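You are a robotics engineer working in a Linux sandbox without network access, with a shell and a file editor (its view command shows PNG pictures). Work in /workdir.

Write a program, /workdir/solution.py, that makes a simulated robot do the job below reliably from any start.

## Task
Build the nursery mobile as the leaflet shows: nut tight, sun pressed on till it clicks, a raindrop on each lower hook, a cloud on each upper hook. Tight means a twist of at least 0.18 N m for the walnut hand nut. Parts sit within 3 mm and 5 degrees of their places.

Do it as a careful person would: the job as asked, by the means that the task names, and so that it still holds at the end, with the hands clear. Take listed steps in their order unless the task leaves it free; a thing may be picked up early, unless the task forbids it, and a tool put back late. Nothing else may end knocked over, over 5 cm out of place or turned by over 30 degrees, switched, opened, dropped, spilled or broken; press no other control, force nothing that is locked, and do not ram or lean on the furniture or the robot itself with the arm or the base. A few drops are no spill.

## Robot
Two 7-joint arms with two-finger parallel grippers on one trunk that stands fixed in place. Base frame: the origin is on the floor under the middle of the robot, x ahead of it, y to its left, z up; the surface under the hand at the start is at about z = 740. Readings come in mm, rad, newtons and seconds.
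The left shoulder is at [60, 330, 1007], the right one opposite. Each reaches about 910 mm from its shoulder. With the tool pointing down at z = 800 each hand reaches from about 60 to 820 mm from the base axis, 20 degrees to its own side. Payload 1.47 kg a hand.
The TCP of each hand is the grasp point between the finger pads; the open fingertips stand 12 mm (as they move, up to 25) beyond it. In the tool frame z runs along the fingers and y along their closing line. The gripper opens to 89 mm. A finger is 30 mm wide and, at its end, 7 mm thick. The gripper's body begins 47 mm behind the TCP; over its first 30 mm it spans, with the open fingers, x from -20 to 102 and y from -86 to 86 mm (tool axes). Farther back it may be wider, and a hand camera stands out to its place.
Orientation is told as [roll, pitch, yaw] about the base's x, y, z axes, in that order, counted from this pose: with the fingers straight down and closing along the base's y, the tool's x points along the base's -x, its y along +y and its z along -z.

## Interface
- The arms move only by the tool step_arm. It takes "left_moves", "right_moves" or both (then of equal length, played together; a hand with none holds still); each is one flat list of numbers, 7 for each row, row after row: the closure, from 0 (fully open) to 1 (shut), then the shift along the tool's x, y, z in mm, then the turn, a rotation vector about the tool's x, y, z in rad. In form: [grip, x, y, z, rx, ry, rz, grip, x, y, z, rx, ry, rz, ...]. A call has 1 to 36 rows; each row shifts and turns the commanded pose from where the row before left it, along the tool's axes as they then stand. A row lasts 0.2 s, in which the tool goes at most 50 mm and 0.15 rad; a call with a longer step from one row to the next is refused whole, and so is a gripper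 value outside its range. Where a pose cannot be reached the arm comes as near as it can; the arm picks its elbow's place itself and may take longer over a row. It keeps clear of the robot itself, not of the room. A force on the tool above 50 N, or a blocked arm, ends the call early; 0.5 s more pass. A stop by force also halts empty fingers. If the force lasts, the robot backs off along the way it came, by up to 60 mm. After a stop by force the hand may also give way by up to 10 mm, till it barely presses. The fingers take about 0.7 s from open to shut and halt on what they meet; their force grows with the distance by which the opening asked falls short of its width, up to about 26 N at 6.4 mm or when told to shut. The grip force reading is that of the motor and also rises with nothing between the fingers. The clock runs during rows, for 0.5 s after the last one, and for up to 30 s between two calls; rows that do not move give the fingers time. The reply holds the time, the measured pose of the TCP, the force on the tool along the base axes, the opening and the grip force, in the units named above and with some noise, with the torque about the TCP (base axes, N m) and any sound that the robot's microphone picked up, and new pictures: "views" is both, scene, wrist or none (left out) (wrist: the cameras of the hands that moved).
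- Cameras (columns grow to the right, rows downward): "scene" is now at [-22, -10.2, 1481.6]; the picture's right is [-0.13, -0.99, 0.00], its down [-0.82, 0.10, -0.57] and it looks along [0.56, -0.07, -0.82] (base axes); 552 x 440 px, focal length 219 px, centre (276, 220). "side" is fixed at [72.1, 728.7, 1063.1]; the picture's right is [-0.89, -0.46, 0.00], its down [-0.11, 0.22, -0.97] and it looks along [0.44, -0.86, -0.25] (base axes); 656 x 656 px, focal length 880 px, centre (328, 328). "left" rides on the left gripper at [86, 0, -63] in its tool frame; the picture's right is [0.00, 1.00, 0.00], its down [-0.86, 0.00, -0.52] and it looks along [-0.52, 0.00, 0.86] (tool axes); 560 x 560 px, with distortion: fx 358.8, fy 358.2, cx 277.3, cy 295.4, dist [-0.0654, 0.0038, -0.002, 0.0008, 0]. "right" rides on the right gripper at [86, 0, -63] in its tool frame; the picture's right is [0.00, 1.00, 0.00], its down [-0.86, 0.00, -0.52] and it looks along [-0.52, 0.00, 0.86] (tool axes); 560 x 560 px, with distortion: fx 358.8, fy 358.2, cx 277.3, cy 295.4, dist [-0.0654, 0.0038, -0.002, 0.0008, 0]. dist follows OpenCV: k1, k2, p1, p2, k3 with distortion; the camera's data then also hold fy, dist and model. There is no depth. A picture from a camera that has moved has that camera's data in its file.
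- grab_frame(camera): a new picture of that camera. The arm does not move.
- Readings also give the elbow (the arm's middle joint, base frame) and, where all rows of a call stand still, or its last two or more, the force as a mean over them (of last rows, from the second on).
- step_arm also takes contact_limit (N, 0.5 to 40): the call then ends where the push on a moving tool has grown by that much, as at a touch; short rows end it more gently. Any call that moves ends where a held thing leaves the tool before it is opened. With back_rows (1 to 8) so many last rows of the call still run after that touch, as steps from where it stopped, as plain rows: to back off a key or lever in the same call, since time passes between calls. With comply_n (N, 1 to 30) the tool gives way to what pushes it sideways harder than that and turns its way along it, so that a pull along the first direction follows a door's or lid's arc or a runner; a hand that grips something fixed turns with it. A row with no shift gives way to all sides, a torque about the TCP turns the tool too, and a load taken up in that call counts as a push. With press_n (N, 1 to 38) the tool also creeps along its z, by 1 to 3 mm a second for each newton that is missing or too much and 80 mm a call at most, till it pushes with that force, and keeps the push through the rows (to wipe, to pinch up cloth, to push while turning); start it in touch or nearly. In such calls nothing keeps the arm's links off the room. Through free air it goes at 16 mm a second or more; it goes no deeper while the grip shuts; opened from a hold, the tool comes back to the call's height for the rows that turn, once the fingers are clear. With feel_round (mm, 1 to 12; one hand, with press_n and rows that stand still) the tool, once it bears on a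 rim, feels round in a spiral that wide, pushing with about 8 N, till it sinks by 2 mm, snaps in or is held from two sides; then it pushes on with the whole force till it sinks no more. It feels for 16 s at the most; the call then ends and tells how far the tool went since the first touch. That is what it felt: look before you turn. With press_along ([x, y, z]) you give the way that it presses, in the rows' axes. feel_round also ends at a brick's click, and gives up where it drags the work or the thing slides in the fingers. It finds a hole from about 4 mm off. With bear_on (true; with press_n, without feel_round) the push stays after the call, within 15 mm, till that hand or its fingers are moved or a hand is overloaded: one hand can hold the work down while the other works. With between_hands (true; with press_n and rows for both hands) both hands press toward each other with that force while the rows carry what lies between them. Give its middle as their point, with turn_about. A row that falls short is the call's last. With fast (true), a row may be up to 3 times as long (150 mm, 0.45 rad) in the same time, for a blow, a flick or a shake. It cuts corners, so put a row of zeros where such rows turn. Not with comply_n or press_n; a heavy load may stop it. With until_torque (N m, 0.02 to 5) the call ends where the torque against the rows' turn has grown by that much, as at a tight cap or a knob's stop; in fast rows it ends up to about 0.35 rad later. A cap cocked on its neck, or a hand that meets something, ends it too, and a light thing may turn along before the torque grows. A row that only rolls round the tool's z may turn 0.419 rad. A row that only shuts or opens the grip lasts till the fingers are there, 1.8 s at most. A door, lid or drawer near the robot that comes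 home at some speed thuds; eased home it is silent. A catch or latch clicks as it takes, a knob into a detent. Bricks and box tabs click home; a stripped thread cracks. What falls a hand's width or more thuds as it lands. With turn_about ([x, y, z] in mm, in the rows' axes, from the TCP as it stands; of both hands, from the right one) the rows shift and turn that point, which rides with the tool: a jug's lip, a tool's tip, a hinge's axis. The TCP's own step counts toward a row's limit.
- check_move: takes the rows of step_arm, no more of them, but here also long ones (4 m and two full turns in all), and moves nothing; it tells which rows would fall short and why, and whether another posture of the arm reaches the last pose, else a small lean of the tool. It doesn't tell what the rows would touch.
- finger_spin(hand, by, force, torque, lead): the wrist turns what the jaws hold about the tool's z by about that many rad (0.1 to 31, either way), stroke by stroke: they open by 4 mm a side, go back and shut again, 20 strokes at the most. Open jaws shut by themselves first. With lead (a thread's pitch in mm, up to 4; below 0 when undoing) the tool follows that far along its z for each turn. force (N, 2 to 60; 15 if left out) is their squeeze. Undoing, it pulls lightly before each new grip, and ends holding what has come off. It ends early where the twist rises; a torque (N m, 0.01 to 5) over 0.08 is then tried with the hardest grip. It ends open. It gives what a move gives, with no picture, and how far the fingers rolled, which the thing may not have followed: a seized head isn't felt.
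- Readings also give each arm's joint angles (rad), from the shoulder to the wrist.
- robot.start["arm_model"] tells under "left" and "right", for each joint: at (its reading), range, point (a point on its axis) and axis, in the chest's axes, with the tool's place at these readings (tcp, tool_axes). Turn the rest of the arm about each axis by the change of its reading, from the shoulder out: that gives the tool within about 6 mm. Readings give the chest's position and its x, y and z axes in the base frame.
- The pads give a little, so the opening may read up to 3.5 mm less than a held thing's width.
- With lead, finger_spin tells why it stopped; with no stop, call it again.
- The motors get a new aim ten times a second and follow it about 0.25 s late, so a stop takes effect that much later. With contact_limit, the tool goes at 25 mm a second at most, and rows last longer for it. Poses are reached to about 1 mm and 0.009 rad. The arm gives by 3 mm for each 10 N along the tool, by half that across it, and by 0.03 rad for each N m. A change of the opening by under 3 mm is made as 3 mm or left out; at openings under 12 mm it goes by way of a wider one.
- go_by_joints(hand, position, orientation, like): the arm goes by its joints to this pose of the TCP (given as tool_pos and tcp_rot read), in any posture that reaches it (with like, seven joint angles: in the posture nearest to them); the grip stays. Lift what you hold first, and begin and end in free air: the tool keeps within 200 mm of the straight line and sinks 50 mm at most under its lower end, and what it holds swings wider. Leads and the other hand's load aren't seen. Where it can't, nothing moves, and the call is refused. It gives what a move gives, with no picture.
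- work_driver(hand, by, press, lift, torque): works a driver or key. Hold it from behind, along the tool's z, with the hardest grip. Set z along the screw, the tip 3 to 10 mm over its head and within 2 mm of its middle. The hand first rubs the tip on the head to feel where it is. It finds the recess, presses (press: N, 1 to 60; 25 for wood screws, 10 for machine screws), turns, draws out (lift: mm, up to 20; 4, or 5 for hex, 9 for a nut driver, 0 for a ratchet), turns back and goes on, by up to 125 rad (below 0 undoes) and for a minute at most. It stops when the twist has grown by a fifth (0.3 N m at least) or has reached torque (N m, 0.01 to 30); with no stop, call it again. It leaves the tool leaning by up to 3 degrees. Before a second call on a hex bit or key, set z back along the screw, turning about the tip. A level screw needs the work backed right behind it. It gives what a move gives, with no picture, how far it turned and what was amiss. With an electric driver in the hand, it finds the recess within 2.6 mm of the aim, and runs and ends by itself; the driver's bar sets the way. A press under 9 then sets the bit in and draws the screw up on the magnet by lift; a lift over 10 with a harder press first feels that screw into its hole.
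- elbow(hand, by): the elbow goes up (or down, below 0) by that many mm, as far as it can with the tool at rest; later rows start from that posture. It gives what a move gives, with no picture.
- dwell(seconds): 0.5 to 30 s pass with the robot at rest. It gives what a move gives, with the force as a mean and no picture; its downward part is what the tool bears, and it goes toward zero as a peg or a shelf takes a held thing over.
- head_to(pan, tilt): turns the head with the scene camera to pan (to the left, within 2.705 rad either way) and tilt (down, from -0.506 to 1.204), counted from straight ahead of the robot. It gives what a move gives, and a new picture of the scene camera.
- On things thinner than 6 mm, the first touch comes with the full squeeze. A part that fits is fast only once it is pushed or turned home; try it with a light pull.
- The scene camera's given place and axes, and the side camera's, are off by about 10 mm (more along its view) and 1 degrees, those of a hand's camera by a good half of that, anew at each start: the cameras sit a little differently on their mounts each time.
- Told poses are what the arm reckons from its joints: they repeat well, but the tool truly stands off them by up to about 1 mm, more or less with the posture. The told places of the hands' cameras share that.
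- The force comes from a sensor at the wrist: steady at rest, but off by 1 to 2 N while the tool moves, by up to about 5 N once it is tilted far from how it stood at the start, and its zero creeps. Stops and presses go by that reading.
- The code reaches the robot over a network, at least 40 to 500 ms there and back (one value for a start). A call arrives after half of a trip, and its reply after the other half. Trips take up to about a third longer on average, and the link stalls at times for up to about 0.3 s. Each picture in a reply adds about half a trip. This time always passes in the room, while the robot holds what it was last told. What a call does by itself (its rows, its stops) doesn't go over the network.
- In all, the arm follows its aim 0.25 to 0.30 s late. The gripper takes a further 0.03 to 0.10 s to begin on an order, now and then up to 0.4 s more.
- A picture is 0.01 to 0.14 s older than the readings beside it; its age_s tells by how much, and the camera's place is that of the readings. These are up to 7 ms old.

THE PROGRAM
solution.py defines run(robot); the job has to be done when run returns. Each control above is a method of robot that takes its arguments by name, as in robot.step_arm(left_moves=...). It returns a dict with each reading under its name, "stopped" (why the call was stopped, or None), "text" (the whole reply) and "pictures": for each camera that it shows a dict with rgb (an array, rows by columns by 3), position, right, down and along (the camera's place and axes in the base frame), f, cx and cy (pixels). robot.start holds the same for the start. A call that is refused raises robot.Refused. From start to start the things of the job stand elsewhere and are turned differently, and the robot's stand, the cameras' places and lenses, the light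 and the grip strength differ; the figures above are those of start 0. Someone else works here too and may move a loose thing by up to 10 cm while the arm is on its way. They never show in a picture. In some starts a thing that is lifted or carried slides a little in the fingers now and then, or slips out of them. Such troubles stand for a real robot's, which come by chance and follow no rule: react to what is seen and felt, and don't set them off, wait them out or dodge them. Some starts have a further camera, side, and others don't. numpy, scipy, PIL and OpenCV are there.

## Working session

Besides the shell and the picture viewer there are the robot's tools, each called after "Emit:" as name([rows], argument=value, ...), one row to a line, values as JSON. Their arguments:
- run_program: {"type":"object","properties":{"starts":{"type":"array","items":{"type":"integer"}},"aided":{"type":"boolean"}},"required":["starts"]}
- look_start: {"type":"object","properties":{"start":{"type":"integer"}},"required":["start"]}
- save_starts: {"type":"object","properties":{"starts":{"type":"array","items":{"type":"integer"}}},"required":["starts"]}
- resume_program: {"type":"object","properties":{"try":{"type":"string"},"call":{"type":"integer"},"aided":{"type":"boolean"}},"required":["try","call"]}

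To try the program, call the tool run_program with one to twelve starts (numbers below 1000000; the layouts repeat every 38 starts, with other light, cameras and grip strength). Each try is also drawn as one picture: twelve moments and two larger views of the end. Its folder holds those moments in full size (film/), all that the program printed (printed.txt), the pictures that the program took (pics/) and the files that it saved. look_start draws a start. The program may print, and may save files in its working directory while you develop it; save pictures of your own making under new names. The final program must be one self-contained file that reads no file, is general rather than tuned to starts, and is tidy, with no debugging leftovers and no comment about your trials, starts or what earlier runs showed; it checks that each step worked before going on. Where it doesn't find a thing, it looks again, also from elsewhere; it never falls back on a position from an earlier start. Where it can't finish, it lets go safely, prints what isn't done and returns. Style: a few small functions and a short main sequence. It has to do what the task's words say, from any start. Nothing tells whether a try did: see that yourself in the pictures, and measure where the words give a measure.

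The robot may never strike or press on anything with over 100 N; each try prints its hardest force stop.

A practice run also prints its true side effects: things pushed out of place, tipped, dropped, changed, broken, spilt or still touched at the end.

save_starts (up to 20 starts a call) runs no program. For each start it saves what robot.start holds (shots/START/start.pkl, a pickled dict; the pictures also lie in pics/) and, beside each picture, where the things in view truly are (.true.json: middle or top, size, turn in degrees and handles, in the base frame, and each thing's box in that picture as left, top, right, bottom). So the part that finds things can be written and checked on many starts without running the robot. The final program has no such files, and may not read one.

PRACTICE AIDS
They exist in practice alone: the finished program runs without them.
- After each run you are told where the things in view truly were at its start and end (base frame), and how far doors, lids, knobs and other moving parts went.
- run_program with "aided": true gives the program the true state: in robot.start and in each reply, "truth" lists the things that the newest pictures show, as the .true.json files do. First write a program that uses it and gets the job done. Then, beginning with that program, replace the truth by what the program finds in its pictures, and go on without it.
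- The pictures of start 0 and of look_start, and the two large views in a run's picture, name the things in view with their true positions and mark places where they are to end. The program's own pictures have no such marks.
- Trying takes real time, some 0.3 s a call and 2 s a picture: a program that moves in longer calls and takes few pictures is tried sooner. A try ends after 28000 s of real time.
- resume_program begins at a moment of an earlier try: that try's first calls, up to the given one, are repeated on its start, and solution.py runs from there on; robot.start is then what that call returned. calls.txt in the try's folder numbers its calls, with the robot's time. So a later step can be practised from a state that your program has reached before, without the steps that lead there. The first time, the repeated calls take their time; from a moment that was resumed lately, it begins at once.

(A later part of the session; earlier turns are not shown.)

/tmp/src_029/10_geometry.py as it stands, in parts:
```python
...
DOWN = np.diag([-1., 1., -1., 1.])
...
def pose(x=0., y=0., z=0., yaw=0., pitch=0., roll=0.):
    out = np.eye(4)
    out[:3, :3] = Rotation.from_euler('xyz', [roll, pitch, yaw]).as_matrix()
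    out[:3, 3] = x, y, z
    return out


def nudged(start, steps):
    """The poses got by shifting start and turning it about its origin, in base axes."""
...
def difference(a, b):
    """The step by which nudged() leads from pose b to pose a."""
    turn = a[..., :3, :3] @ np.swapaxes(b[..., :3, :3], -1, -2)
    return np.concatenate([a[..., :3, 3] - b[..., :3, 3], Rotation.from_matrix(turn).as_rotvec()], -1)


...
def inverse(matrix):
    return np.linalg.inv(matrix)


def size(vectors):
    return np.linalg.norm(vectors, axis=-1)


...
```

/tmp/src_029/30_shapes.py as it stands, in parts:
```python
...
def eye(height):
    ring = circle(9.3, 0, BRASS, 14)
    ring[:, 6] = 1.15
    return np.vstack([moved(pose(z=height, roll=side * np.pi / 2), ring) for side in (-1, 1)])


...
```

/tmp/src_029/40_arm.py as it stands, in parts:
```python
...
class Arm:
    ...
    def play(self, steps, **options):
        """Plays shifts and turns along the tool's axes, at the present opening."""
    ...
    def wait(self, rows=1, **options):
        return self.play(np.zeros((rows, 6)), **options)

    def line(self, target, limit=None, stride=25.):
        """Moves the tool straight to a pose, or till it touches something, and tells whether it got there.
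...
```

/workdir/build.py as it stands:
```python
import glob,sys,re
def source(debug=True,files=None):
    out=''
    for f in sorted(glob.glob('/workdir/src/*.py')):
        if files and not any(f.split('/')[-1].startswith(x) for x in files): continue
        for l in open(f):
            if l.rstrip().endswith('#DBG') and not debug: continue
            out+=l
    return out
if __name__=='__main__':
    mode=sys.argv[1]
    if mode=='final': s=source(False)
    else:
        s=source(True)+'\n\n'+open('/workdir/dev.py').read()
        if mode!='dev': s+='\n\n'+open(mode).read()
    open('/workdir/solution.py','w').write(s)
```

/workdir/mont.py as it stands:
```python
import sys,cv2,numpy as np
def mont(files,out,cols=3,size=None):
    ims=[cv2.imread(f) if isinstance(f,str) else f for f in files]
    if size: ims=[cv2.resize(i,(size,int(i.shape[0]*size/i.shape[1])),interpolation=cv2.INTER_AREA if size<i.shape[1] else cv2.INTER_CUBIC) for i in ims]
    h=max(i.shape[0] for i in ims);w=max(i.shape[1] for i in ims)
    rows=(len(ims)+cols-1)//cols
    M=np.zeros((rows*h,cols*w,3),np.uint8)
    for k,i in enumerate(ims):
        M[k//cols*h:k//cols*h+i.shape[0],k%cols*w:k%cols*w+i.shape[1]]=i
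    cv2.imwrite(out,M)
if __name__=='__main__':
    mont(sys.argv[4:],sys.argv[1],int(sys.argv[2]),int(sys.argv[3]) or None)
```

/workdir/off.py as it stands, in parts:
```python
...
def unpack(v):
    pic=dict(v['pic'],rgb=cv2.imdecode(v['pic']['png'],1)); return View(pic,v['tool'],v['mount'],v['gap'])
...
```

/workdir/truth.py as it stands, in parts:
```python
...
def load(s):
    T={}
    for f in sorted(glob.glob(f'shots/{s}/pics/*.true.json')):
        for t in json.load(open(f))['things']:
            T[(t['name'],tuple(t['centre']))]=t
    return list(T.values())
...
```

```bash
cd /workdir; F='identify\|POSTURE\|^[0-9]* [0-9]*s    '; grep -v "$F" runs/029_start42/notes.txt | cut -c1-200
```

```text
0 0s === STEP 1 find_base
16 27s calibrate left 0.92 [ 4.8  2. -14.3 -0.1  0.1 -0.3]
28 46s calibrate right 0.97 [ 1.3 -12.5  8.3  0.2  1.1 -0.1]
30 51s base [459.4 -5.7 746.9] [0.89 0.07 0.09 0.29 0.26 0.11 0.30 0.26]
39 68s aim left [460.2 -7.4 771. ] bias [ 1.7 0.1 -0. ] spread [1.60 0.10 1.70 0.10 1.70 0.10] [-1.06 -1.06 -2.06]
50 89s aim right [459.5 -7.1 771. ] bias [-1.3 -0.  0. ] spread [-1.40 0.10 -1.40 -0.20 -1.10 -0.00] [-0.42 -1.05 0.31]
50 89s === STEP 2 survey
68 120s === STEP 3 make_room
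68 120s aside raindrop [ 394.2 -116.8 746.3] 14.79 [280.3 25.5 747. ]
68 120s pick raindrop right [ 394.2 -116.8 746.3] worth 14.79 grip 0
72 145s   seen 0.82 [ 394.1 -117.7 746.3] [-0.1 -0.9 0.  0. -0. -0.2] TRUE e[ 0.1 0.3 -0.7] yaw 0 tilt 0/0
75 151s   shut 2.40 [ 0.3 -0.6 0.3] [ 0.6 -0.  0.3 0.  0.3 -0. ]
76 152s   learn 0.74 0.82 [ 0.5 -0.1 -0. -0.  0. -0. ] TRUE e[ 0.  0.7 -0.6] yaw -0 tilt 0/0
78 157s hold raindrop 2.40 0.81 slid 0.82 [-0.4 -0.1 1.  0.  0.1 0. ] TRUE e[-0.3 0.8 0.2] yaw -0 tilt 0/0
85 175s confirm raindrop 0.80 [ 0.2 0.4 0. -0.  0.1 -0. ] TRUE e[-0.7 0.5 0. ] yaw 0 tilt 0/0
85 175s aside raindrop [ 444.2 -133.7 746.4] 15.50 [ 395.7 -276.3 747. ]
85 175s pick raindrop right [ 444.2 -133.7 746.4] worth 15.50 grip 0
88 179s   seen 0.82 [ 443.6 -134.1 746.5] [-0.6 -0.4 0. -0. -0. -0.6] TRUE e[-0.4 0.9 -0.5] yaw -0 tilt 0/0
91 186s   shut 2.40 [-0.4 -0.3 0.4] [ 0.3 -0.  0.6 0. -0.1 -0. ]
92 187s   learn 0.73 0.87 [ 0.4 -0.6 -0.  0.2 0. -0. ] TRUE e[-0.2 0.8 -0.5] yaw -0 tilt 0/1
94 192s hold raindrop 2.40 0.87 slid 0.88 [-0.6 -0.1 1.1 0. -0.  0. ] TRUE e[-0.4 0.6 0.1] yaw -0 tilt 0/1
100 208s confirm raindrop 0.80 [-0.8 0.2 0.1 -0.  0.1 0.2] TRUE e[0.7 0.7 0. ] yaw -1 tilt 0/0
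100 208s === STEP 4 stack post
100 208s pick post left [577.4 100. 749. ] worth 14.95 grip 0
107 221s   seen 0.65 [578.1 99.8 749. ] [ 0.7 -0.2 -0.  0.  0. -1.1] TRUE e[0.1 0.8 0.5] yaw -2 tilt 0/0
110 227s   shut 10.00 [ 0.6 -0.1 0.1] [-0. -0.  0. -0. -0.2 -0. ]
111 228s   learn 0.55 0.59 [ 0.5 0.  0. -0.  0. -0. ] TRUE e[ 0.1 0.6 -0.6] yaw -1 tilt 0/0
117 241s hold post 10.00 0.53 slid 0.52 [ 0.8 -0.2 -0.2 0.  0.5 0. ] TRUE e[ 0.3 -0.3 0.3] yaw -1 tilt 0/0
117 241s track base 0.80 [460.2 -7.7 747. ] [ 0.3 -0.4 0.  0.  0. -0. ]
119 248s   tap [0. 0.] short 0.14 [ 0.3 -0.1 0.6]
123 256s confirm post 0.54 [-5.  0.6 -0.2 0.1 1.5 -1.8] TRUE e[0.2 0.3 0.5] yaw 0 tilt 0/0
123 256s === STEP 5 stack teal ring
123 256s pick teal ring left [565.8 239.9 746.9] worth 9.58 grip 0
130 267s   seen 0.73 [566.7 240.6 746.7] [ 0.9 0.7 -0.2 -0.  0.  0. ] TRUE e[ 0.7 0.6 -0.3] yaw 0 tilt 0/0
133 274s   shut 54.80 [ 0.1 -0.2 0.4] [ 0.2 -0.  0.5 0. -0.1 -0. ]
134 275s   learn 0.53 0.65 [-0.4 0.1 -0.  0. -0. -0. ] TRUE e[0.6 0.6 0.1] yaw 0 tilt 0/0
140 288s hold teal ring 54.80 0.69 slid 0.74 [-0.8 0.  1.6 0.  0.7 -0. ] TRUE e[-0.1 1.4 0.1] yaw 0 tilt 0/0
140 288s track post 0.53 [460.6 -14.1 750. ] [ 0.5 -6.4 -1.  0.  0. -0. ]
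150 305s STOP step_arm stopped in row 1 (left hand): the held thing left the tool; the commanded pose is now the measured one
169 324s hold teal ring 55.60 0.08 slid 0.36 [-0.4 0. 10.  0. -1.9 -0. ] TRUE e[-0.3 -0.7 -3.6] yaw 0 tilt 0/29
169 324s eased [ 0.2  5.9 -16.1  2.  -0.1  0.1]
170 325s   tap [0. 0.] short 59.32 [ 0.8 0.2 -0.7]
173 329s   tap [0. 0.] short 56.22 [ 0.9 -0.3 -0.8]
176 332s   tap [0. 0.] short 53.32 [ 0.7 0. -0.6]
179 336s   tap [1.1 0. ] short 49.82 [ 0.8 0.1 -0.7]
182 340s   tap [1.1 0. ] short 46.92 [ 1. -0.1 -0.7]
185 344s   tap [2.2 0. ] short 41.32 [ 0.7 0.1 -0.8]
188 347s   tap [2.2 0. ] short 37.32 [ 0.8 0.2 -0.7]
191 351s   tap [2.2 0. ] short 33.92 [ 1.1 -0.1 -0.5]
194 355s   tap [2.2 0. ] short 30.12 [ 0.8 0.2 -0.6]
197 358s   tap [2.2 0. ] short 25.92 [ 0.5 0.2 -0.6]
200 364s   tap [2.2 0. ] short -1.38 [ 0.7 0.1 -0.4]
203 370s confirm teal ring 0.00 [0. 0. 0. 0. 0. 0.] TRUE e[ 0.6 -3.1 -72. ] yaw 0 tilt 0/28
206 375s confirm teal ring 0.14 [-0.3 1.8 0. -0. -0.  0. ] TRUE e[ 0.6 -3.1 -72. ] yaw 0 tilt 0/28
211 384s confirm teal ring 0.43 [ 0.  2.7 0. -0. -0. -0. ] TRUE e[ 0.6 -3.1 -72. ] yaw 0 tilt 0/28
211 384s === STEP 6 make_room
211 384s === STEP 7 stack large cross
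211 384s pick large cross left [384.3 184.7 746.1] worth 15.11 grip 0
218 397s   seen 0.88 [384.1 184.3 746.4] [-0.2 -0.4 0.3 0. -0. -0.1] TRUE e[-0.9 0.3 -0.6] yaw -0 tilt 0/0
221 403s   shut 34.00 [0.8 0.3 0.2] [-0.6 0. -0.1 -0. -0.2 0. ]
222 404s   learn 0.85 0.85 [ 0.9 -0.  0.  0. -0.1 0.1] TRUE e[-0.1 -0.3 -0.5] yaw -0 tilt 0/0
228 417s hold large cross 34.00 0.83 slid 0.85 [-0.1 -0.  0.  0. -0.4 -0.2] TRUE e[ 0.3 -0.1 -0.2] yaw 0 tilt 0/0
228 417s track post 0.58 [460.7 -7.8 750.5] [ 0.1 6.3 -0.5 0. -0. -0. ]
230 427s   tap [0. 0.] short -1.79 [ 0.6 0. -0.7]
233 433s confirm large cross 0.72 [-0.2 0.2 -0.4 -0.1 0.1 -0.5] TRUE e[ 0.7 0.2 -0. ] yaw 0 tilt 0/0
233 433s === STEP 8 stack sleeve
233 433s pick sleeve left [641.2 231.8 747. ] worth 15.12 grip 1
240 444s   seen 0.84 [641.6 231.4 747. ] [ 0.4 -0.4 -0.  0. -0.  0. ] TRUE e[-0.4 0.4 -0. ] yaw 0 tilt 0/0
243 451s   shut 20.40 [ 0.8 0.1 -0.1] [ 0.6 0. -0.2 0. -0.1 -0. ]
244 452s   learn 0.58 0.69 [ 2.3 -0.2 0.  0. -0.1 0. ] TRUE e[ 0.1 -1.3 0.6] yaw 0 tilt 0/1
251 467s hold sleeve 20.40 0.64 slid 0.64 [0. 0. 0.1 0. 0.3 0. ] TRUE e[ 1.6 -0.6 1.1] yaw 0 tilt 0/0
251 467s track post 0.36 [460.3 -7.8 750.5] [-0.4 -0.1 -0.5 0.  0. -0. ]
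254 481s   tap [0. 0.] short 0.67 [ 0.8 -0.1 0.8]
257 487s confirm sleeve 0.60 [0.1 0.5 0.2 0.5 0.2 0. ] TRUE e[ 0.3 -0.8 -0. ] yaw 0 tilt 0/0
257 487s === STEP 9 stack small cross
257 487s pick small cross right [ 530.2 -208.2 745.8] worth 14.99 grip 0
263 498s   seen 0.86 [ 529.8 -209.  746.3] [-0.4 -0.8 0.4 0. -0.  0.1] TRUE e[-0.2 1. -0.7] yaw -0 tilt 0/0
266 504s   shut 34.00 [0.2 0. 1.4] [-1. -0. -0. 0. -0. -0.]
267 505s   learn 0.76 0.78 [ 1.1 -0.  0.1 -0. -0.1 -0.1] TRUE e[ 0.6 0.5 -0.3] yaw -0 tilt 0/0
273 517s hold small cross 34.00 0.73 slid 0.73 [-0.1 0.  0.1 0.  0.  0.1] TRUE e[0.3 1.1 0.2] yaw 0 tilt 0/0
273 517s track post 0.65 [459.7 -7.2 750.7] [-0.6 0.7 -0.3 0. -0.  0. ]
275 526s   tap [0. 0.] short -0.20 [-0.2 -0.5 0.9]
278 532s confirm small cross 0.76 [-0.1 0.6 -0.4 -0.2 0.4 0.1] TRUE e[-0.3 0.8 -0. ] yaw 0 tilt 0/0
278 532s === STEP 10 stack red ring
278 532s pick red ring right [288. -43.4 746.5] worth 13.38 grip 0
285 544s   seen 0.91 [287.6 -43.4 746.6] [-0.4 -0.1 0.1 0. -0. -0. ] TRUE e[-0.4 0.6 -0.4] yaw 0 tilt 0/0
288 550s   shut 27.20 [-0.1 -0.5 0.9] [-0.1 0. -0.1 0. -0.1 0. ]
289 551s   learn 0.72 0.76 [-0.5 -0.2 0.  0.  0. -0. ] TRUE e[-1.2 0.3 -0.3] yaw 0 tilt 1/0
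295 565s hold red ring 27.20 0.60 slid 0.67 [-0.3 0.  1.6 -0.  5.9 -0. ] TRUE e[-1.4 0.1 -1.2] yaw 0 tilt 0/1
295 565s track post 0.66 [459.9 -7. 751.4] [ 0.1 0.2 0.4 -0. -0. -0. ]
297 573s   tap [0. 0.] short -0.99 [ 0. -0.3 2.5]
300 579s confirm red ring 0.66 [ 0.2 0.3 -0. -0.1 0.1 -0. ] TRUE e[-1.1 1. -0. ] yaw 0 tilt 0/0
300 579s === STEP 11 stack nut
300 579s pick nut right [ 463.4 -311.8 744.7] worth 15.17 grip 1
305 588s   seen 0.70 [ 462.8 -312.1 745.3] [-0.7 -0.3 0.6 0.5 1.4 0. ] TRUE e[-0.1 0.3 -0.2] yaw 0 tilt 21/21
308 595s   shut 30.00 [-0.3 -0.6 0.7] [ 0.3 0.  0.1 -0. -0.1 -0. ]
309 596s   learn 0.72 0.73 [ 0.9 0.  0. -0.  0. -0. ] TRUE e[ 0.3 -0.3 -0.2] yaw 0 tilt 22/21
315 609s hold nut 30.00 0.77 slid 0.77 [-0.3 -0.1 0.1 0. -0.  0. ] TRUE e[-0.4 0.9 0.9] yaw 0 tilt 0/1
315 609s track post 0.81 [459.9 -7.3 751. ] [ 0. -0.3 0. -0. -0.  0. ]
317 615s   tap [0. 0.] short 0.61 [ 0.1 -1.1 3.9]
320 621s confirm nut 0.61 [-0.6 0.4 0. -0. -0.3 0. ] TRUE e[-0.1 0.7 0.2] yaw 0 tilt 0/0
320 621s === STEP 12 tighten
326 636s steady left [504.  34.5 798.5] [-5.3 9.3 25.7]
332 647s track nut 0.60 [459.4 -6.9 937.9] [-0.5 0.4 -0.3 0. -0.  0. ]
334 715s spin [458.4 -7.5 962.4] time: 714.8 [fingers rolled: 18.5]
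335 777s spin [458.1 -7.5 959.5] time: 777.0 [fingers rolled: 15.708]
336 812s STOP finger_spin the twist at the wrist rose to the torque asked for
336 812s spin [458.6 -7.5 960.7] time: 812.3 [fingers rolled: 3.7 stopped: the twist at the wrist rose to the torque asked for]
340 823s TROUBLE the nut is stuck before its seat
364 869s steady left [503.8 35.7 798.5] [-5.1 8.6 25.7]
370 879s track nut 0.59 [461.2 -9.3 930.7] [ 1.8 -2.4 -3.7 0. -0.  0. ]
372 896s STOP finger_spin the twist at the wrist rose to the torque asked for
372 896s spin [460.8 -9.2 960.9] time: 895.5 [fingers rolled: 0.279 stopped: the twist at the wrist rose to the torque asked for]
376 906s TROUBLE the nut is stuck before its seat
400 951s steady left [505.7 33. 798.3] [-7.6 9.8 26.7]
406 962s track nut 0.58 [462. -10.1 930.3] [ 0.8 -0.7 -4.3 0. -0.  0. ]
408 979s STOP finger_spin the twist at the wrist rose to the torque asked for
408 979s spin [461.4 -9.4 961.7] time: 978.7 [fingers rolled: 0.454 stopped: the twist at the wrist rose to the torque asked for]
412 990s TROUBLE the nut is stuck before its seat
412 990s GAVE UP the nut is stuck before its seat
412 990s === STEP 13 stack sun
412 990s pick sun right [ 587. -119.7 746.7] worth 9.89 grip 0
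419 1003s   seen 0.71 [ 589.3 -123.1 746.7] [ 2.3 -3.4 0.  0.  0. -1.9] TRUE e[ 0.3 0.9 -0.3] yaw -1 tilt 0/0
422 1010s   shut 37.60 [ 0.7 -0.3 0.4] [-0.3 0.  0.5 -0. -0.1 0. ]
423 1011s   learn 0.60 0.71 [ 0.4 0.2 0.  0. -0. -0. ] TRUE e[ 0.8 1.1 -0.4] yaw 0 tilt 0/0
429 1024s hold sun 37.60 0.72 slid 0.73 [-0.3 0.1 0.1 0. -0.3 -0. ] TRUE e[-0.8 0.4 -0.1] yaw 0 tilt 0/0
429 1024s track post 0.62 [461.4 -10.6 751.4] [-0.7 -0.5 0.4 0. -0. -0. ]
431 1031s   tap [0. 0.] short -0.48 [ 0.8 -0.5 1.3]
434 1037s confirm sun 0.56 [-0.4 -0.2 -0.2 0.6 -0.6 1.9] TRUE e[-0.6 0.4 0.4] yaw 1 tilt 0/0
434 1037s === STEP 14 press_sun
437 1044s sun top [ 461.5 -10.6 1004.8] 1005.40
439 1048s HEARD snap
439 1048s pressed True [ 464.2  -8.2 1003.9] [-1. -1.4 24.4]
440 1051s === STEP 15 hang raindrop 0
440 1051s pick raindrop left [ 277.3 -163.2 746.6] worth 14.75 grip 2
444 1061s   seen 0.86 [ 279. -166.5 746.6] [ 1.7 -3.2 0.  0. -0.  0.4] TRUE e[-0.  0.5 -0.4] yaw 1 tilt 0/0
447 1067s   shut 2.40 [0.7 0.2 0.3] [ 0.1 -0.  0.1 0.  0.6 0. ]
448 1068s   learn 0.81 0.86 [ 0.6 0.1 -0. -0.  0. -0. ] TRUE e[ 0.2 -0. -0.5] yaw 1 tilt 0/0
453 1080s hold raindrop 2.40 0.87 slid 0.87 [-0.2 0.1 0.4 -0.1 -0.2 0. ] TRUE e[ 0.8 0.5 -0.4] yaw -0 tilt 3/3
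453 1080s track large cross 0.78 [461.7 -10. 848.7] [ 0.4 0.6 -0.3 0. -0. -5.6]
460 1091s confirm raindrop 0.61 [-0.9 -2.2 0. -1.3 0.2 0.7] TRUE e[ 0.7 2.5 -0.5] yaw -0 tilt 0/2
460 1091s === STEP 16 hang raindrop 1
460 1091s pick raindrop right [280.3 25.5 747. ] worth 14.67 grip 0
464 1100s   seen 0.83 [282.3 23.2 747. ] [ 1.9 -2.3 0. -0.  0.  0.4] TRUE e[-0.7 0.2 0. ] yaw 0 tilt 0/0
467 1107s   shut 2.40 [ 0.3 -0.2 0.7] [ 0.4 0. -0.7 0.  0.1 0. ]
468 1108s   learn 0.73 0.89 [ 0.3 0.2 0. -0. -0.  0. ] TRUE e[-0.5 0.4 0.1] yaw 0 tilt 0/0
472 1117s hold raindrop 2.40 0.87 slid 0.87 [-0.3 -0.1 0.7 0.  0.  0. ] TRUE e[-0.1 0.3 0.7] yaw 0 tilt 4/4
472 1117s track large cross 0.87 [460.7 -10.5 848.8] [-1. -0.5 -0.2 0.  0.  0.4]
479 1129s confirm raindrop 0.55 [ 2.3 -0.9 0.1 -0.2 -1.1 0.4] TRUE e[-1.9 1. -0.5] yaw -0 tilt 0/1
479 1129s === STEP 17 hang raindrop 3
479 1129s pick raindrop left [ 395.7 -276.3 747. ] worth 14.06 grip 0
483 1136s   seen 0.86 [ 396.8 -279.4 747. ] [ 1.1 -3.1 0. -0.  0.  1. ] TRUE e[-0.2 -0.4 0. ] yaw -0 tilt 0/0
486 1143s   shut 2.40 [0.8 0.3 0.8] [ 0.1 0. -0.6 -0. -0. -0. ]
487 1144s   learn 0.86 0.88 [ 0.5 0. -0.  0.  0. -0. ] TRUE e[-0.3 -0.5 -0.2] yaw -0 tilt 1/0
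492 1155s hold raindrop 2.40 0.88 slid 0.88 [-0.4 0.1 0.8 -0. -0.3 -0. ] TRUE e[ 0.5 -0.3 -0.1] yaw -0 tilt 3/3
492 1155s track large cross 0.79 [462.2 -11.4 848.8] [ 1.5 -0.9 -0.2 -0. -0. -0.2]
499 1168s confirm raindrop 0.78 [ 1.5 0.9 0.  0.2 -1.8 -0.3] TRUE e[-0.3 -0.2 -0.5] yaw 1 tilt 0/2
499 1168s === STEP 18 hang raindrop 2
499 1168s pick raindrop right [ 360.5 -343.  740. ] worth 15.37 grip 2
503 1175s   seen 0.83 [ 360. -343.4 740. ] [-0.5 -0.4 0.  0.  0. -1.4] TRUE e[0. 0.6 0. ] yaw -2 tilt 0/0
506 1181s   shut 2.40 [ 1.1 -1.  1.3] [-0.7 0.  0.3 0.  0.1 -0. ]
507 1182s   learn 0.58 0.84 [ 0.4 -0.  0. -0. -0. -0. ] TRUE e[0.4 0.8 0. ] yaw -1 tilt 0/0
510 1191s hold raindrop 2.40 0.85 slid 0.86 [-0.4 -0.3 0.7 0.1 0. -0. ] TRUE e[0.7 0.9 0.2] yaw -1 tilt 3/3
510 1191s track large cross 0.77 [460.9 -10.8 848.9] [-1.3 0.7 -0.1 -0. -0.  0.8]
517 1203s confirm raindrop 0.67 [-0.2 2.4 0.  1.4 -0.3 0.1] TRUE e[-0.8 -0.4 -0.5] yaw 0 tilt 0/2
517 1203s === STEP 19 hang cloud 3
517 1203s pick cloud right [ 305.3 -342.9 739.9] worth 15.02 grip 0
521 1210s   seen 0.74 [ 304.7 -343.4 739.9] [-0.6 -0.6 0.  0. -0.  0.5] TRUE e[0.7 0.6 0.4] yaw 1 tilt 0/0
524 1216s   shut 2.40 [ 0.3 -0.5 2. ] [ 0.3 0. -0.3 0. -0.  0. ]
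525 1218s   learn 0.63 0.78 [ 0.7 0.2 0. -0.  0.  0. ] TRUE e[0.2 0.3 1. ] yaw 1 tilt 0/0
530 1229s hold cloud 2.40 0.72 slid 0.72 [ 0.2 0. -0.2 -0.1 0. -0. ] TRUE e[-0.5 0.5 0.3] yaw 0 tilt 3/4
530 1229s track small cross 0.76 [460.7 -9.9 906.8] [-0.2 0.9 -0.2 0. -0. -5. ]
537 1241s confirm cloud 0.56 [-0.4 -0.2 0.2 0.6 0.7 0.3] TRUE e[-0.9 1.1 0. ] yaw 0 tilt 0/1
537 1241s === STEP 20 hang cloud 2
537 1241s pick cloud right [ 285.9 -249.3 746.6] worth 14.65 grip 0
541 1248s   seen 0.73 [ 287.6 -252.3 746.6] [ 1.7 -3.1 0.  0.  0.  0.7] TRUE e[0.6 0.7 0.1] yaw 1 tilt 0/0
544 1255s   shut 2.40 [ 0.7 -0.4 0.9] [ 0.2 0. -0.8 0.  0. -0. ]
545 1256s   learn 0.61 0.70 [-0.2 0.1 0. -0. -0.  0. ] TRUE e[0.7 0.7 0.1] yaw 1 tilt 0/0
551 1270s hold cloud 2.40 0.67 slid 0.67 [ 0.4 0. -0.4 -0.  0.5 -0. ] TRUE e[-0.8 0.7 -0.6] yaw 0 tilt 3/3
551 1270s track small cross 0.85 [461.5 -10.8 906.7] [ 0.8 -0.9 -0.3 0.  0.  0.5]
558 1281s confirm cloud 0.69 [ 1.2 0.8 -0.  1.5 -1.3 1. ] TRUE e[-0.8 1.2 0. ] yaw -0 tilt 0/2
558 1281s === STEP 21 hang cloud 0
558 1281s pick cloud right [ 376.5 -210.  746.2] worth 14.84 grip 0
562 1288s   seen 0.78 [ 377.9 -213.6 746.3] [ 1.4 -3.5 0.1 -0.  0. -0.2] TRUE e[-0.1 0.4 -0.2] yaw 0 tilt 0/0
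565 1295s   shut 2.40 [ 0.5 -1.2 0.9] [ 0.2 0.  0.3 -0. -0.1 0. ]
566 1296s   learn 0.65 0.84 [ 0.2 0.4 0. -0.2 -0.  0. ] TRUE e[ 0.8 0.6 -0.2] yaw 0 tilt 0/0
569 1304s hold cloud 2.40 0.84 slid 0.84 [-0.1 -0.1 0.1 0.  0.2 0. ] TRUE e[ 0.2 1. -1. ] yaw 1 tilt 3/4
569 1304s track small cross 0.82 [460.8 -11. 906.7] [-0.7 -0.3 -0.3 0. -0. -0.5]
576 1316s confirm cloud 0.60 [ 0.5 0.4 0.2 -0.  0.1 0.2] TRUE e[-0.2 0.4 -0. ] yaw 0 tilt 0/1
576 1316s === STEP 22 hang cloud 1
576 1316s pick cloud right [344.2 -74.1 746.4] worth 15.19 grip 1
579 1320s   seen 0.82 [345.6 -77.2 746.4] [ 1.3 -3.1 0.  0.  0. -0.6] TRUE e[-0.4 0.8 -0.1] yaw 0 tilt 0/0
582 1327s   shut 2.40 [ 0. -0.8 0.9] [ 0.6 0.  0.4 -0.  0.  0. ]
583 1328s   learn 0.69 0.77 [ 0.1 0.2 -0. -0.1 0. -0. ] TRUE e[-0.4 0.9 -0. ] yaw -0 tilt 0/0
588 1340s hold cloud 2.40 0.79 slid 0.80 [ 0.1 -0.1 -0.  0.1 0.2 0. ] TRUE e[ 0.4 0.6 -0.5] yaw -0 tilt 4/3
588 1340s track small cross 0.87 [461.7 -11.2 906.9] [ 0.9 -0.1 -0.1 -0. -0. -0. ]
595 1352s confirm cloud 0.78 [ 0.3 0.  0.1 -0.5 -1.1 0.5] TRUE e[ 0.2 0.8 -0. ] yaw 0 tilt 0/1
596 1354s === END cpu 44
```

```bash
cd /workdir; for s in 0 39 41 42 43 45 52 57 58 59; do echo "== $s"; grep "TROUBLE\|GAVE\|END\|CAPPED" runs/029_start$s/notes.txt | cut -c1-120; done
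```

```text
== 0
80 141s TROUBLE the raindrop is not in the hand
307 567s TROUBLE the red ring is not in the hand
467 1028s TROUBLE the raindrop is not in the hand
543 1158s TROUBLE there is no room to take the raindrop
560 1214s TROUBLE there is no room to take the raindrop
578 1271s TROUBLE there is no room to take the raindrop
578 1271s GAVE UP there is no room to take the raindrop
658 1442s === END cpu 232
== 39
100 175s TROUBLE the left hand was held up
127 219s TROUBLE the left hand was held up
220 367s TROUBLE the large cross is not where it was
504 1013s TROUBLE the raindrop is not in the hand
601 1173s TROUBLE the cloud is not in the hand
689 1322s === END cpu 63
== 41
132 247s TROUBLE the left hand was held up
347 798s TROUBLE no free way for the right arm
384 881s TROUBLE the nut is stuck before its seat
419 956s TROUBLE the nut is stuck before its seat
419 956s GAVE UP the nut is stuck before its seat
550 1113s TROUBLE the sun does not go in
707 1315s TROUBLE the sun does not go in
818 1501s === CAPPED cpu 50
== 42
340 823s TROUBLE the nut is stuck before its seat
376 906s TROUBLE the nut is stuck before its seat
412 990s TROUBLE the nut is stuck before its seat
412 990s GAVE UP the nut is stuck before its seat
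596 1354s === END cpu 44
== 43
357 796s TROUBLE the nut is stuck before its seat
393 876s TROUBLE the nut is stuck before its seat
429 956s TROUBLE the nut is stuck before its seat
429 956s GAVE UP the nut is stuck before its seat
610 1291s === END cpu 40
== 45
112 207s TROUBLE the right hand was held up
141 255s TROUBLE the right hand was held up
338 760s TROUBLE the nut is stuck before its seat
373 834s TROUBLE the nut is stuck before its seat
408 912s TROUBLE the nut is stuck before its seat
408 912s GAVE UP the nut is stuck before its seat
505 1042s TROUBLE the sun did not click
603 1206s TROUBLE the raindrop is not in the hand
646 1274s TROUBLE the raindrop is not in the hand
647 1276s GAVE UP the right hand cannot reach there
648 1278s TROUBLE no free way for the left arm
649 1280s GAVE UP the right hand cannot reach there
650 1281s TROUBLE no free way for the left arm
651 1283s GAVE UP the right hand cannot reach there
652 1285s TROUBLE no free way for the left arm
653 1287s GAVE UP the right hand cannot reach there
654 1289s TROUBLE no free way for the left arm
655 1291s GAVE UP the right hand cannot reach there
657 1295s === END cpu 57
== 52
249 520s TROUBLE the teal ring did not stay in its place
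309 647s TROUBLE no teal ring is to be seen
374 793s TROUBLE no teal ring is to be seen
374 793s GAVE UP no teal ring is to be seen
375 805s === END cpu 98
== 57
117 246s TROUBLE the left hand was held up
145 304s TROUBLE the left hand was held up
362 922s TROUBLE the nut is stuck before its seat
398 1010s TROUBLE the nut is stuck before its seat
434 1102s TROUBLE the nut is stuck before its seat
434 1102s GAVE UP the nut is stuck before its seat
534 1311s TROUBLE the raindrop is not in the hand
552 1344s TROUBLE there is no room to take the raindrop
570 1408s TROUBLE there is no room to take the raindrop
570 1408s GAVE UP there is no room to take the raindrop
585 1471s TROUBLE the cloud is not in the hand
603 1502s === CAPPED cpu 165
== 58
342 791s TROUBLE the nut is stuck before its seat
378 874s TROUBLE the nut is stuck before its seat
414 954s TROUBLE the nut is stuck before its seat
414 954s GAVE UP the nut is stuck before its seat
450 1031s TROUBLE the right hand was held up
529 1176s TROUBLE there is no room to take the raindrop
547 1226s TROUBLE there is no room to take the raindrop
565 1276s TROUBLE there is no room to take the raindrop
565 1276s GAVE UP there is no room to take the raindrop
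664 1490s === END cpu 119
== 59
135 252s TROUBLE the left hand was held up
334 774s TROUBLE the nut is stuck before its seat
370 853s TROUBLE the nut is stuck before its seat
406 932s TROUBLE the nut is stuck before its seat
406 932s GAVE UP the nut is stuck before its seat
536 1095s TROUBLE the sun does not go in
751 1483s === END cpu 53
```

```bash
cd /workdir; F='identify\|POSTURE\|^[0-9]* [0-9]*s    '; for s in 39 41 45 57 59; do echo "== $s"; grep -v "$F" runs/029_start$s/notes.txt | grep -B4 -A3 "held up" | cut -c1-180; done
```

```text
== 39
93 160s === STEP 5 stack teal ring
93 160s aside teal ring [515.8 289.1 747. ] 15.25 [230.9 105.3 747. ]
93 160s pick teal ring left [515.8 289.1 747. ] worth 15.40 grip body
98 170s   seen 0.90 [516.1 289.2 746.9] [ 0.3 0.1 -0.1 0. -0. -0. ] TRUE e[ 0.1 -0.8 -0.1] yaw 0 tilt 0/0
100 175s TROUBLE the left hand was held up
120 203s aside teal ring [516.1 289.2 746.9] 15.25 [230.9 105.3 747. ]
120 203s pick teal ring left [516.1 289.2 746.9] worth 15.40 grip body
125 215s   seen 0.90 [516.1 289.2 746.7] [ 0. -0.1 -0.1 0. -0. -0. ] TRUE e[ 0.1 -0.8 -0.3] yaw 0 tilt 0/0
127 219s TROUBLE the left hand was held up
147 253s aside teal ring [516.1 289.2 746.7] 15.25 [230.9 105.3 747. ]
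147 253s pick teal ring left [516.1 289.2 746.7] worth 15.40 grip body
152 264s   seen 0.90 [516.1 289.3 746.7] [ 0.  0.2 -0.1 0. -0. -0. ] TRUE e[ 0.1 -0.7 -0.3] yaw 0 tilt 0/0
== 41
125 232s === STEP 5 stack teal ring
125 232s aside teal ring [564.1 339.5 746.9] 14.63 [ 272.3 -173.  747. ]
125 232s pick teal ring left [564.1 339.5 746.9] worth 14.63 grip body
130 242s   seen 0.91 [565.3 340. 746.7] [ 1.2 0.5 -0.2 0. -0. -0. ] TRUE e[-0.7 1. -0.3] yaw 0 tilt 0/0
132 247s TROUBLE the left hand was held up
152 279s aside teal ring [565.3 340. 746.7] 14.63 [ 272.3 -173.  747. ]
152 279s pick teal ring left [565.3 340. 746.7] worth 14.63 grip body
157 291s   seen 0.91 [565. 340. 746.7] [-0.3 -0. -0. -0. -0. -0. ] TRUE e[-1.  1. -0.3] yaw 0 tilt 0/0
== 45
104 194s confirm post 0.56 [-0.2 -0.6 -0.1 0. -0.3 -2.3] TRUE e[0.6 1.1 0.5] yaw 0 tilt 0/0
104 194s === STEP 5 stack teal ring
104 194s pick teal ring right [515.2 189.1 746.9] worth 8.40 grip 0
110 203s   seen 0.84 [519.2 191.5 747. ] [ 4.1 2.4 0.1 -0.  0.  0. ] TRUE e[ 3.2 2.5 -0. ] yaw 0 tilt 0/0
112 207s TROUBLE the right hand was held up
132 236s pick teal ring right [519.2 191.5 747. ] worth 8.46 grip 0
139 251s   seen 0.86 [519.3 191.1 747. ] [ 0.1 -0.4 0. -0.  0. -0. ] TRUE e[3.3 2.1 0. ] yaw 0 tilt 0/0
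141 255s TROUBLE the right hand was held up
161 284s pick teal ring right [519.3 191.1 747. ] worth 8.51 grip 0
168 299s   seen 0.86 [519.3 191.2 747.1] [-0.  0.1 0.1 0.  0. -0. ] TRUE e[3.3 2.2 0.1] yaw 0 tilt 0/0
171 305s   shut 55.10 [-0.2 1.2 2.3] [-0.2 0. -0.6 -0. -0.1 0. ]
== 57
110 229s === STEP 5 stack teal ring
110 229s aside teal ring [617.1 290.2 747. ] 15.11 [333. 165.7 747. ]
110 229s pick teal ring left [617.1 290.2 747. ] worth 15.55 grip body
115 241s   seen 0.89 [617. 291.1 746.7] [-0.1 0.9 -0.3 0. -0.  0. ] TRUE e[ 1.  1.1 -0.3] yaw 0 tilt 0/0
117 246s TROUBLE the left hand was held up
137 284s aside teal ring [617. 291.1 746.7] 14.71 [333. 165.7 747. ]
137 284s pick teal ring left [617. 291.1 746.7] worth 14.71 grip body
143 299s   seen 0.89 [617.1 290.9 746.5] [ 0.1 -0.2 -0.2 0. -0.  0. ] TRUE e[ 1.1 0.9 -0.5] yaw 0 tilt 0/0
145 304s TROUBLE the left hand was held up
165 342s aside teal ring [617.1 290.9 746.5] 14.79 [333. 165.7 747. ]
165 342s pick teal ring left [617.1 290.9 746.5] worth 14.79 grip body
171 357s   seen 0.89 [617. 291.1 746.5] [-0.1 0.2 -0.1 0. -0.  0. ] TRUE e[ 1.  1.1 -0.5] yaw 0 tilt 0/0
== 59
127 238s confirm post 0.57 [-0.5 0.3 -0.2 0.  0.1 -2.1] TRUE e[0.2 0.2 0.5] yaw -1 tilt 0/0
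127 238s === STEP 5 stack teal ring
127 238s pick teal ring left [498. 249.3 746.8] worth 9.58 grip 0
133 247s   seen 0.81 [498.3 249.8 746.7] [ 0.3 0.5 -0.1 -0.  0.  0. ] TRUE e[ 0.3 0.8 -0.3] yaw 0 tilt 0/0
135 252s TROUBLE the left hand was held up
155 285s gone teal ring [498.3 249.8 746.7]
155 285s pick teal ring left [456.8 285. 746.9] worth 9.77 grip 0
160 296s   seen 0.79 [457.7 285.9 746.8] [ 0.9 0.9 -0.1 -0.  0.  0. ] TRUE e[ 0.7 0.9 -0.2] yaw 0 tilt 0/0
```

```bash
cd /workdir; ls runs/029_start39 | grep -v "^rec\|^state"; sed -n '97,104p' runs/029_start39/calls.txt | cut -c1-400; sed -n '109,115p' runs/029_start45/calls.txt | cut -c1-400;
```

```text
calls.txt
film
film.png
notes.txt
pics
printed.txt
solution.py
97 169.7 s go_by_joints
98 170.5 s step_arm
99 173.2 s step_arm
100 174.8 s step_arm
101 176.1 s step_arm
102 178.4 s step_arm
103 180.7 s go_by_joints
104 182.4 s go_by_joints
109 201.8 s go_by_joints
110 202.6 s step_arm
111 205.4 s step_arm
112 206.9 s step_arm
113 208.0 s step_arm
114 210.5 s step_arm
115 211.5 s go_by_joints
```

```bash
cd /workdir; cat r1.py; cat r6.py; ls runs/029_start39 | head -30; ls runs/029_start39/pics | head; cat runs/029_start39/printed.txt
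```

```text
from off import *
ims=[]
for f in sys.argv[1:]:
    r=pickle.load(open(f,'rb')); tag=f.split('_')[-1][:-4]
    K={k.name:k for k in (BASE,HOLDER,*STACK,DROP,CLOUD)}[r['kind']]
    sh=Shape(r['shape']) if 'shape' in r else K.shape
    vs=[unpack(v) for v in r['views']] if 'views' in r else [unpack(r['view'])]
    for v in vs[-1:]:
        T=r['fit'] if 'fit' in r else r['firm']
        ims.append(label(draw(v,[(sh,T)],out=400,pad=30),f.split('/')[-2][4:]+' '+f.split('/')[-1][4:-4]))
n=4 if len(ims)>6 else 3
while len(ims)%n: ims.append(ims[0]*0)
cv2.imwrite('v/r1.png',np.vstack([np.hstack(ims[i:i+n]) for i in range(0,len(ims),n)]))
from off import *
ims=[]
for f in sys.argv[1:]:
    r=pickle.load(open(f,'rb'))
    K={k.name:k for k in (BASE,HOLDER,*STACK,DROP,CLOUD)}[r['kind']]
    vs=[unpack(v) for v in r['views']] if 'views' in r else [unpack(r['view'])]
    for v in vs:
        T=r['fit'] if 'fit' in r else r['firm']
        ims.append(label(draw(v,[(K.shape,T)],out=500,pad=14),f.split('/')[-2][4:]+' '+f.split('/')[-1][4:-4]))
n=3
while len(ims)%n: ims.append(ims[0]*0)
cv2.imwrite('v/r1.png',np.vstack([np.hstack(ims[i:i+n]) for i in range(0,len(ims),n)]))
calls.txt
film
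film.png
notes.txt
pics
printed.txt
rec_068_survey.pkl
rec_074_pick.pkl
rec_078_learn.pkl
rec_084_hold.pkl
rec_084_track.pkl
rec_093_confirm.pkl
rec_098_pick.pkl
rec_120_survey.pkl
rec_125_pick.pkl
rec_147_survey.pkl
rec_152_pick.pkl
rec_156_learn.pkl
rec_158_hold.pkl
rec_165_confirm.pkl
rec_170_pick.pkl
rec_174_learn.pkl
rec_180_hold.pkl
rec_180_track.pkl
rec_208_hold.pkl
rec_213_confirm.pkl
rec_220_pick.pkl
rec_238_survey.pkl
rec_243_pick.pkl
rec_247_learn.pkl
000_left.json
000_left.png
000_right.json
000_right.png
000_scene.json
000_scene.png
000_side.json
000_side.png
012_left.json
012_left.png
stack: the left hand was held up
stack: the left hand was held up
stack: the large cross is not where it was
hang: the raindrop is not in the hand
hang: the cloud is not in the hand
```

```bash
cd /workdir; cat off.py; export OMP_NUM_THREADS=1; python - <<'E'
from off import *
ims=[]
for f in ['runs/029_start39/rec_098_pick.pkl','runs/029_start45/rec_110_pick.pkl','runs/029_start57/rec_115_pick.pkl']:
    r=pickle.load(open(f,'rb'))
    vs=[unpack(v) for v in r['views']]
    print(f,len(vs),[ (v.tool[:3,3], np.degrees(Rotation.from_matrix((v.tool@DOWN)[:3,:3]).as_euler('xyz'))) for v in vs])
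    ims.append(cv2.cvtColor(vs[-1].picture['rgb'],cv2.COLOR_RGB2BGR))
cv2.imwrite('v/a.png',np.hstack(ims))
E
```

```text
import build,pickle,glob,time,sys
from mont import mont
exec(build.source()+open('/workdir/dev.py').read())
QUIET=[]
def note(*a):
    if a[0] not in QUIET: print(' '.join(fmt(x) for x in a))
def unpack(v):
    pic=dict(v['pic'],rgb=cv2.imdecode(v['pic']['png'],1)); return View(pic,v['tool'],v['mount'],v['gap'])
M=pickle.load(open('/workdir/mounts.pkl','rb'))
S0=pickle.load(open('/workdir/shots/0/start.pkl','rb'))
class Rb: start=S0
np.set_printoptions(precision=2,suppress=True,linewidth=170)
def draw(v,sights_poses,box=None,f=3,pad=18,out=None):
    P=[]
    for sh,T in sights_poses:
        s,o,seen=v.outline(sh,T[None]); P.append(np.c_[s[0],unit(o[0])][seen[0]])
    P=np.vstack(P)
    if box is None:
        if not len(P): return np.zeros((out or 100,out or 100,3),np.uint8)
        c=(P[:,:2].min(0)+P[:,:2].max(0))/2; h=min(279,np.ptp(P[:,:2],axis=0).max()/2+pad); c=np.clip(c,h,559-h); box=np.r_[c-h,c+h].astype(int)
    if out: f=out/(box[2]-box[0])
    im=cv2.resize(np.ascontiguousarray(v.picture['rgb'][box[1]:box[3],box[0]:box[2],::-1]),None,fx=f,fy=f,interpolation=cv2.INTER_CUBIC)
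    for x,y,nx,ny in P:
        a=(np.array([x,y])-box[:2]+.5)*f-.5; t=np.array([-ny,nx])*3
        cv2.line(im,tuple(((a-t)*16).astype(int).tolist()),tuple(((a+t)*16).astype(int).tolist()),(255,0,255),1,cv2.LINE_AA,4)
    return cv2.resize(im,(out,out)) if out else im
def label(im,t): cv2.putText(im,t,(3,12),0,.42,(0,0,255),1); return im
LOGS=sorted(glob.glob('/workdir/runs/02[01]*/log.pkl'))
runs/029_start39/rec_098_pick.pkl 2 [(array([516.3, 289.2, 850.4]), array([  -0.11,   -0.23, -105.6 ])), (array([515.9, 289.1, 850.3]), array([ -0.17,  -0.11, 179.91]))]
runs/029_start45/rec_110_pick.pkl 2 [(array([467.4, 163.1, 836.2]), array([  0.11, -38.96,  28.42])), (array([460.8, 189.4, 836.3]), array([ -0.11, -38.79,  -0.11]))]
runs/029_start57/rec_115_pick.pkl 2 [(array([617.2, 290.6, 850.1]), array([   0.  ,   -0.11, -105.6 ])), (array([617.3, 290.2, 850.2]), array([  -0.23,    0.  , -179.98]))]
```

View /workdir/v/a.png

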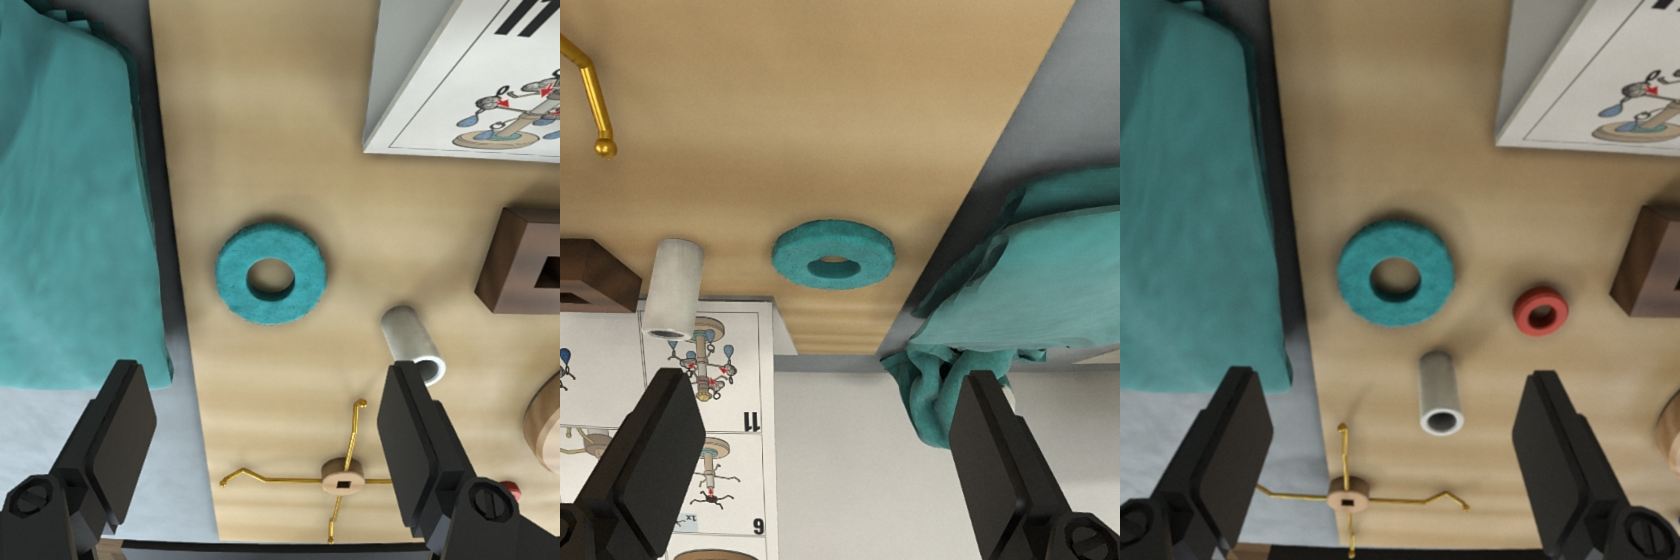

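```bash
cd /workdir; mkdir -p x; cat > x/heldup.py <<'E'
def run(robot):
    S=pickle.load(open('/workdir/runs/029_start39/state_05.pkl','rb'))
    class W:
        Refused=robot.Refused
        start={**S['start'],**robot.start}
        def __getattr__(s,n): return getattr(robot,n)
    arm=Arm(W(),'left'); arm.opening=78
    top=arm.tool
    print(top[:3,3],arm.joints,arm.gap)
    for lim,stride in ((3,25),(3,25),(3,5),(6,25)):
        for z in (45,80):
            t=top@pose(z=z)
            whole = difference(t, arm.tool)
            count = int(max(size(whole[:3]) / stride, size(whole[3:]) / .1)) + 1
            way = nudged(arm.tool, np.outer(np.arange(count + 1) / count, whole))
            r=arm.play(difference(inverse(way[:-1]) @ way[1:], np.eye(4)),contact_limit=lim)
            print(lim,stride,z,arm.tool[:3,3],arm.force,arm.joints,r['stopped'],r['time'])
        r=arm.wait(views='both')
        arm.line(top,12)
E
python build.py x/heldup.py
```

```text
(no output)
```

Emit:
resume_program(try="029_start39", call=98, aided=true)

```text
start 39: the program ran to its end; ended at 206 s after 16 calls; force stops 0; side effects: none; picture: runs/030_start39/film.png
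truly, at the start (base frame, mm): mobile post middle [528.0, 149.0, 852.0], turned -91.0 degrees; teal felt ring middle [516.0, 290.0, 752.0], turned -91.0 degrees; large hook cross middle [335.0, 234.0, 756.0], turned -91.0 degrees; white spacer sleeve middle [484.0, 214.0, 769.0], turned -1.0 degrees; small hook cross middle [480.0, -160.0, 756.0], turned -91.0 degrees; red spacer ring middle [298.0, 86.0, 752.0], turned -116.0 degrees; blue felt raindrop middle [371.0, -294.0, 772.0], turned -53.0 degrees; white felt cloud middle [449.0, -279.0, 771.0], turned -108.0 degrees; blue felt raindrop middle [289.0, -283.0, 772.0], turned 56.0 degrees; white felt cloud middle [368.0, -142.0, 774.0], turned -63.0 degrees; blue felt raindrop middle [261.0, -166.0, 779.0], turned -174.0 degrees; white felt cloud middle [294.0, -25.0, 774.0], turned -121.0 degrees; blue felt raindrop middle [222.0, -289.0, 772.0], turned -75.0 degrees; white felt cloud middle [369.0, -75.0, 774.0], turned 176.0 degrees; walnut hand nut middle [231.0, -67.0, 754.0], turned 43.0 degrees; yellow felt sun middle [537.0, -71.0, 762.0], turned -91.0 degrees
truly, at the end (base frame, mm): mobile post middle [410.0, 42.0, 854.0], turned -91.0 degrees; teal felt ring middle [516.0, 290.0, 752.0], turned -91.0 degrees; large hook cross middle [335.0, 234.0, 756.0], turned -91.0 degrees; white spacer sleeve middle [484.0, 214.0, 769.0], turned -1.0 degrees; small hook cross middle [480.0, -160.0, 756.0], turned -91.0 degrees; red spacer ring middle [298.0, 86.0, 752.0], turned -116.0 degrees; blue felt raindrop middle [371.0, -294.0, 772.0], turned -53.0 degrees; white felt cloud middle [449.0, -279.0, 771.0], turned -108.0 degrees; blue felt raindrop middle [289.0, -283.0, 772.0], turned 56.0 degrees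; white felt cloud middle [368.0, -142.0, 774.0], turned -63.0 degrees; blue felt raindrop middle [261.0, -166.0, 779.0], turned -174.0 degrees; white felt cloud middle [294.0, -25.0, 774.0], turned -121.0 degrees; blue felt raindrop middle [222.0, -289.0, 772.0], turned -75.0 degrees; white felt cloud middle [369.0, -75.0, 774.0], turned 176.0 degrees; walnut hand nut middle [231.0, -67.0, 754.0], turned 43.0 degrees; yellow felt sun middle [537.0, -71.0, 762.0], turned -91.0 degrees
[515.7 289.2 850.3] [ 0.04  0.13  0.04  2.25 -0.01  0.77  0.1 ] 78.3
3 25 45 [515.3 289.2 804.9] [ 0.2  0.1 -0.5] [ 0.05  0.22  0.04  2.28 -0.02  0.64  0.1 ] None 173.0
3 25 80 [516.  288.9 787.6] [ 0.   0.  -0.3] [ 0.05  0.27  0.04  2.29 -0.02  0.59  0.11] stopped in row 2 (left hand): the force on the tool changed by as much as was asked; the commanded pose now lies on the row's line, as far along as the tool got 174.6
3 25 45 [515.9 289.7 805.6] [ 0.2  0.3 -0.3] [ 0.05  0.22  0.04  2.28 -0.02  0.64  0.1 ] None 180.9
3 25 80 [516.  289.5 770. ] [-0.3  0.1  0.2] [ 0.05  0.31  0.04  2.29 -0.03  0.55  0.11] None 182.9
3 5 45 [516.  289.5 804.8] [-0.2  0.2 -0.5] [ 0.05  0.22  0.04  2.28 -0.02  0.64  0.1 ] None 190.2
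3 5 80 [515.6 289.6 771. ] [ 0.1  0.2 -0.4] [ 0.05  0.3   0.04  2.3  -0.03  0.54  0.11] None 192.2
6 25 45 [514.7 289.8 804.8] [-0.5  0.2 -0.2] [ 0.05  0.22  0.04  2.28 -0.02  0.64  0.1 ] None 199.2
6 25 80 [516.3 289.5 771.2] [-0.2  0.3 -0.8] [ 0.05  0.3   0.04  2.29 -0.03  0.54  0.11] None 201.2
```

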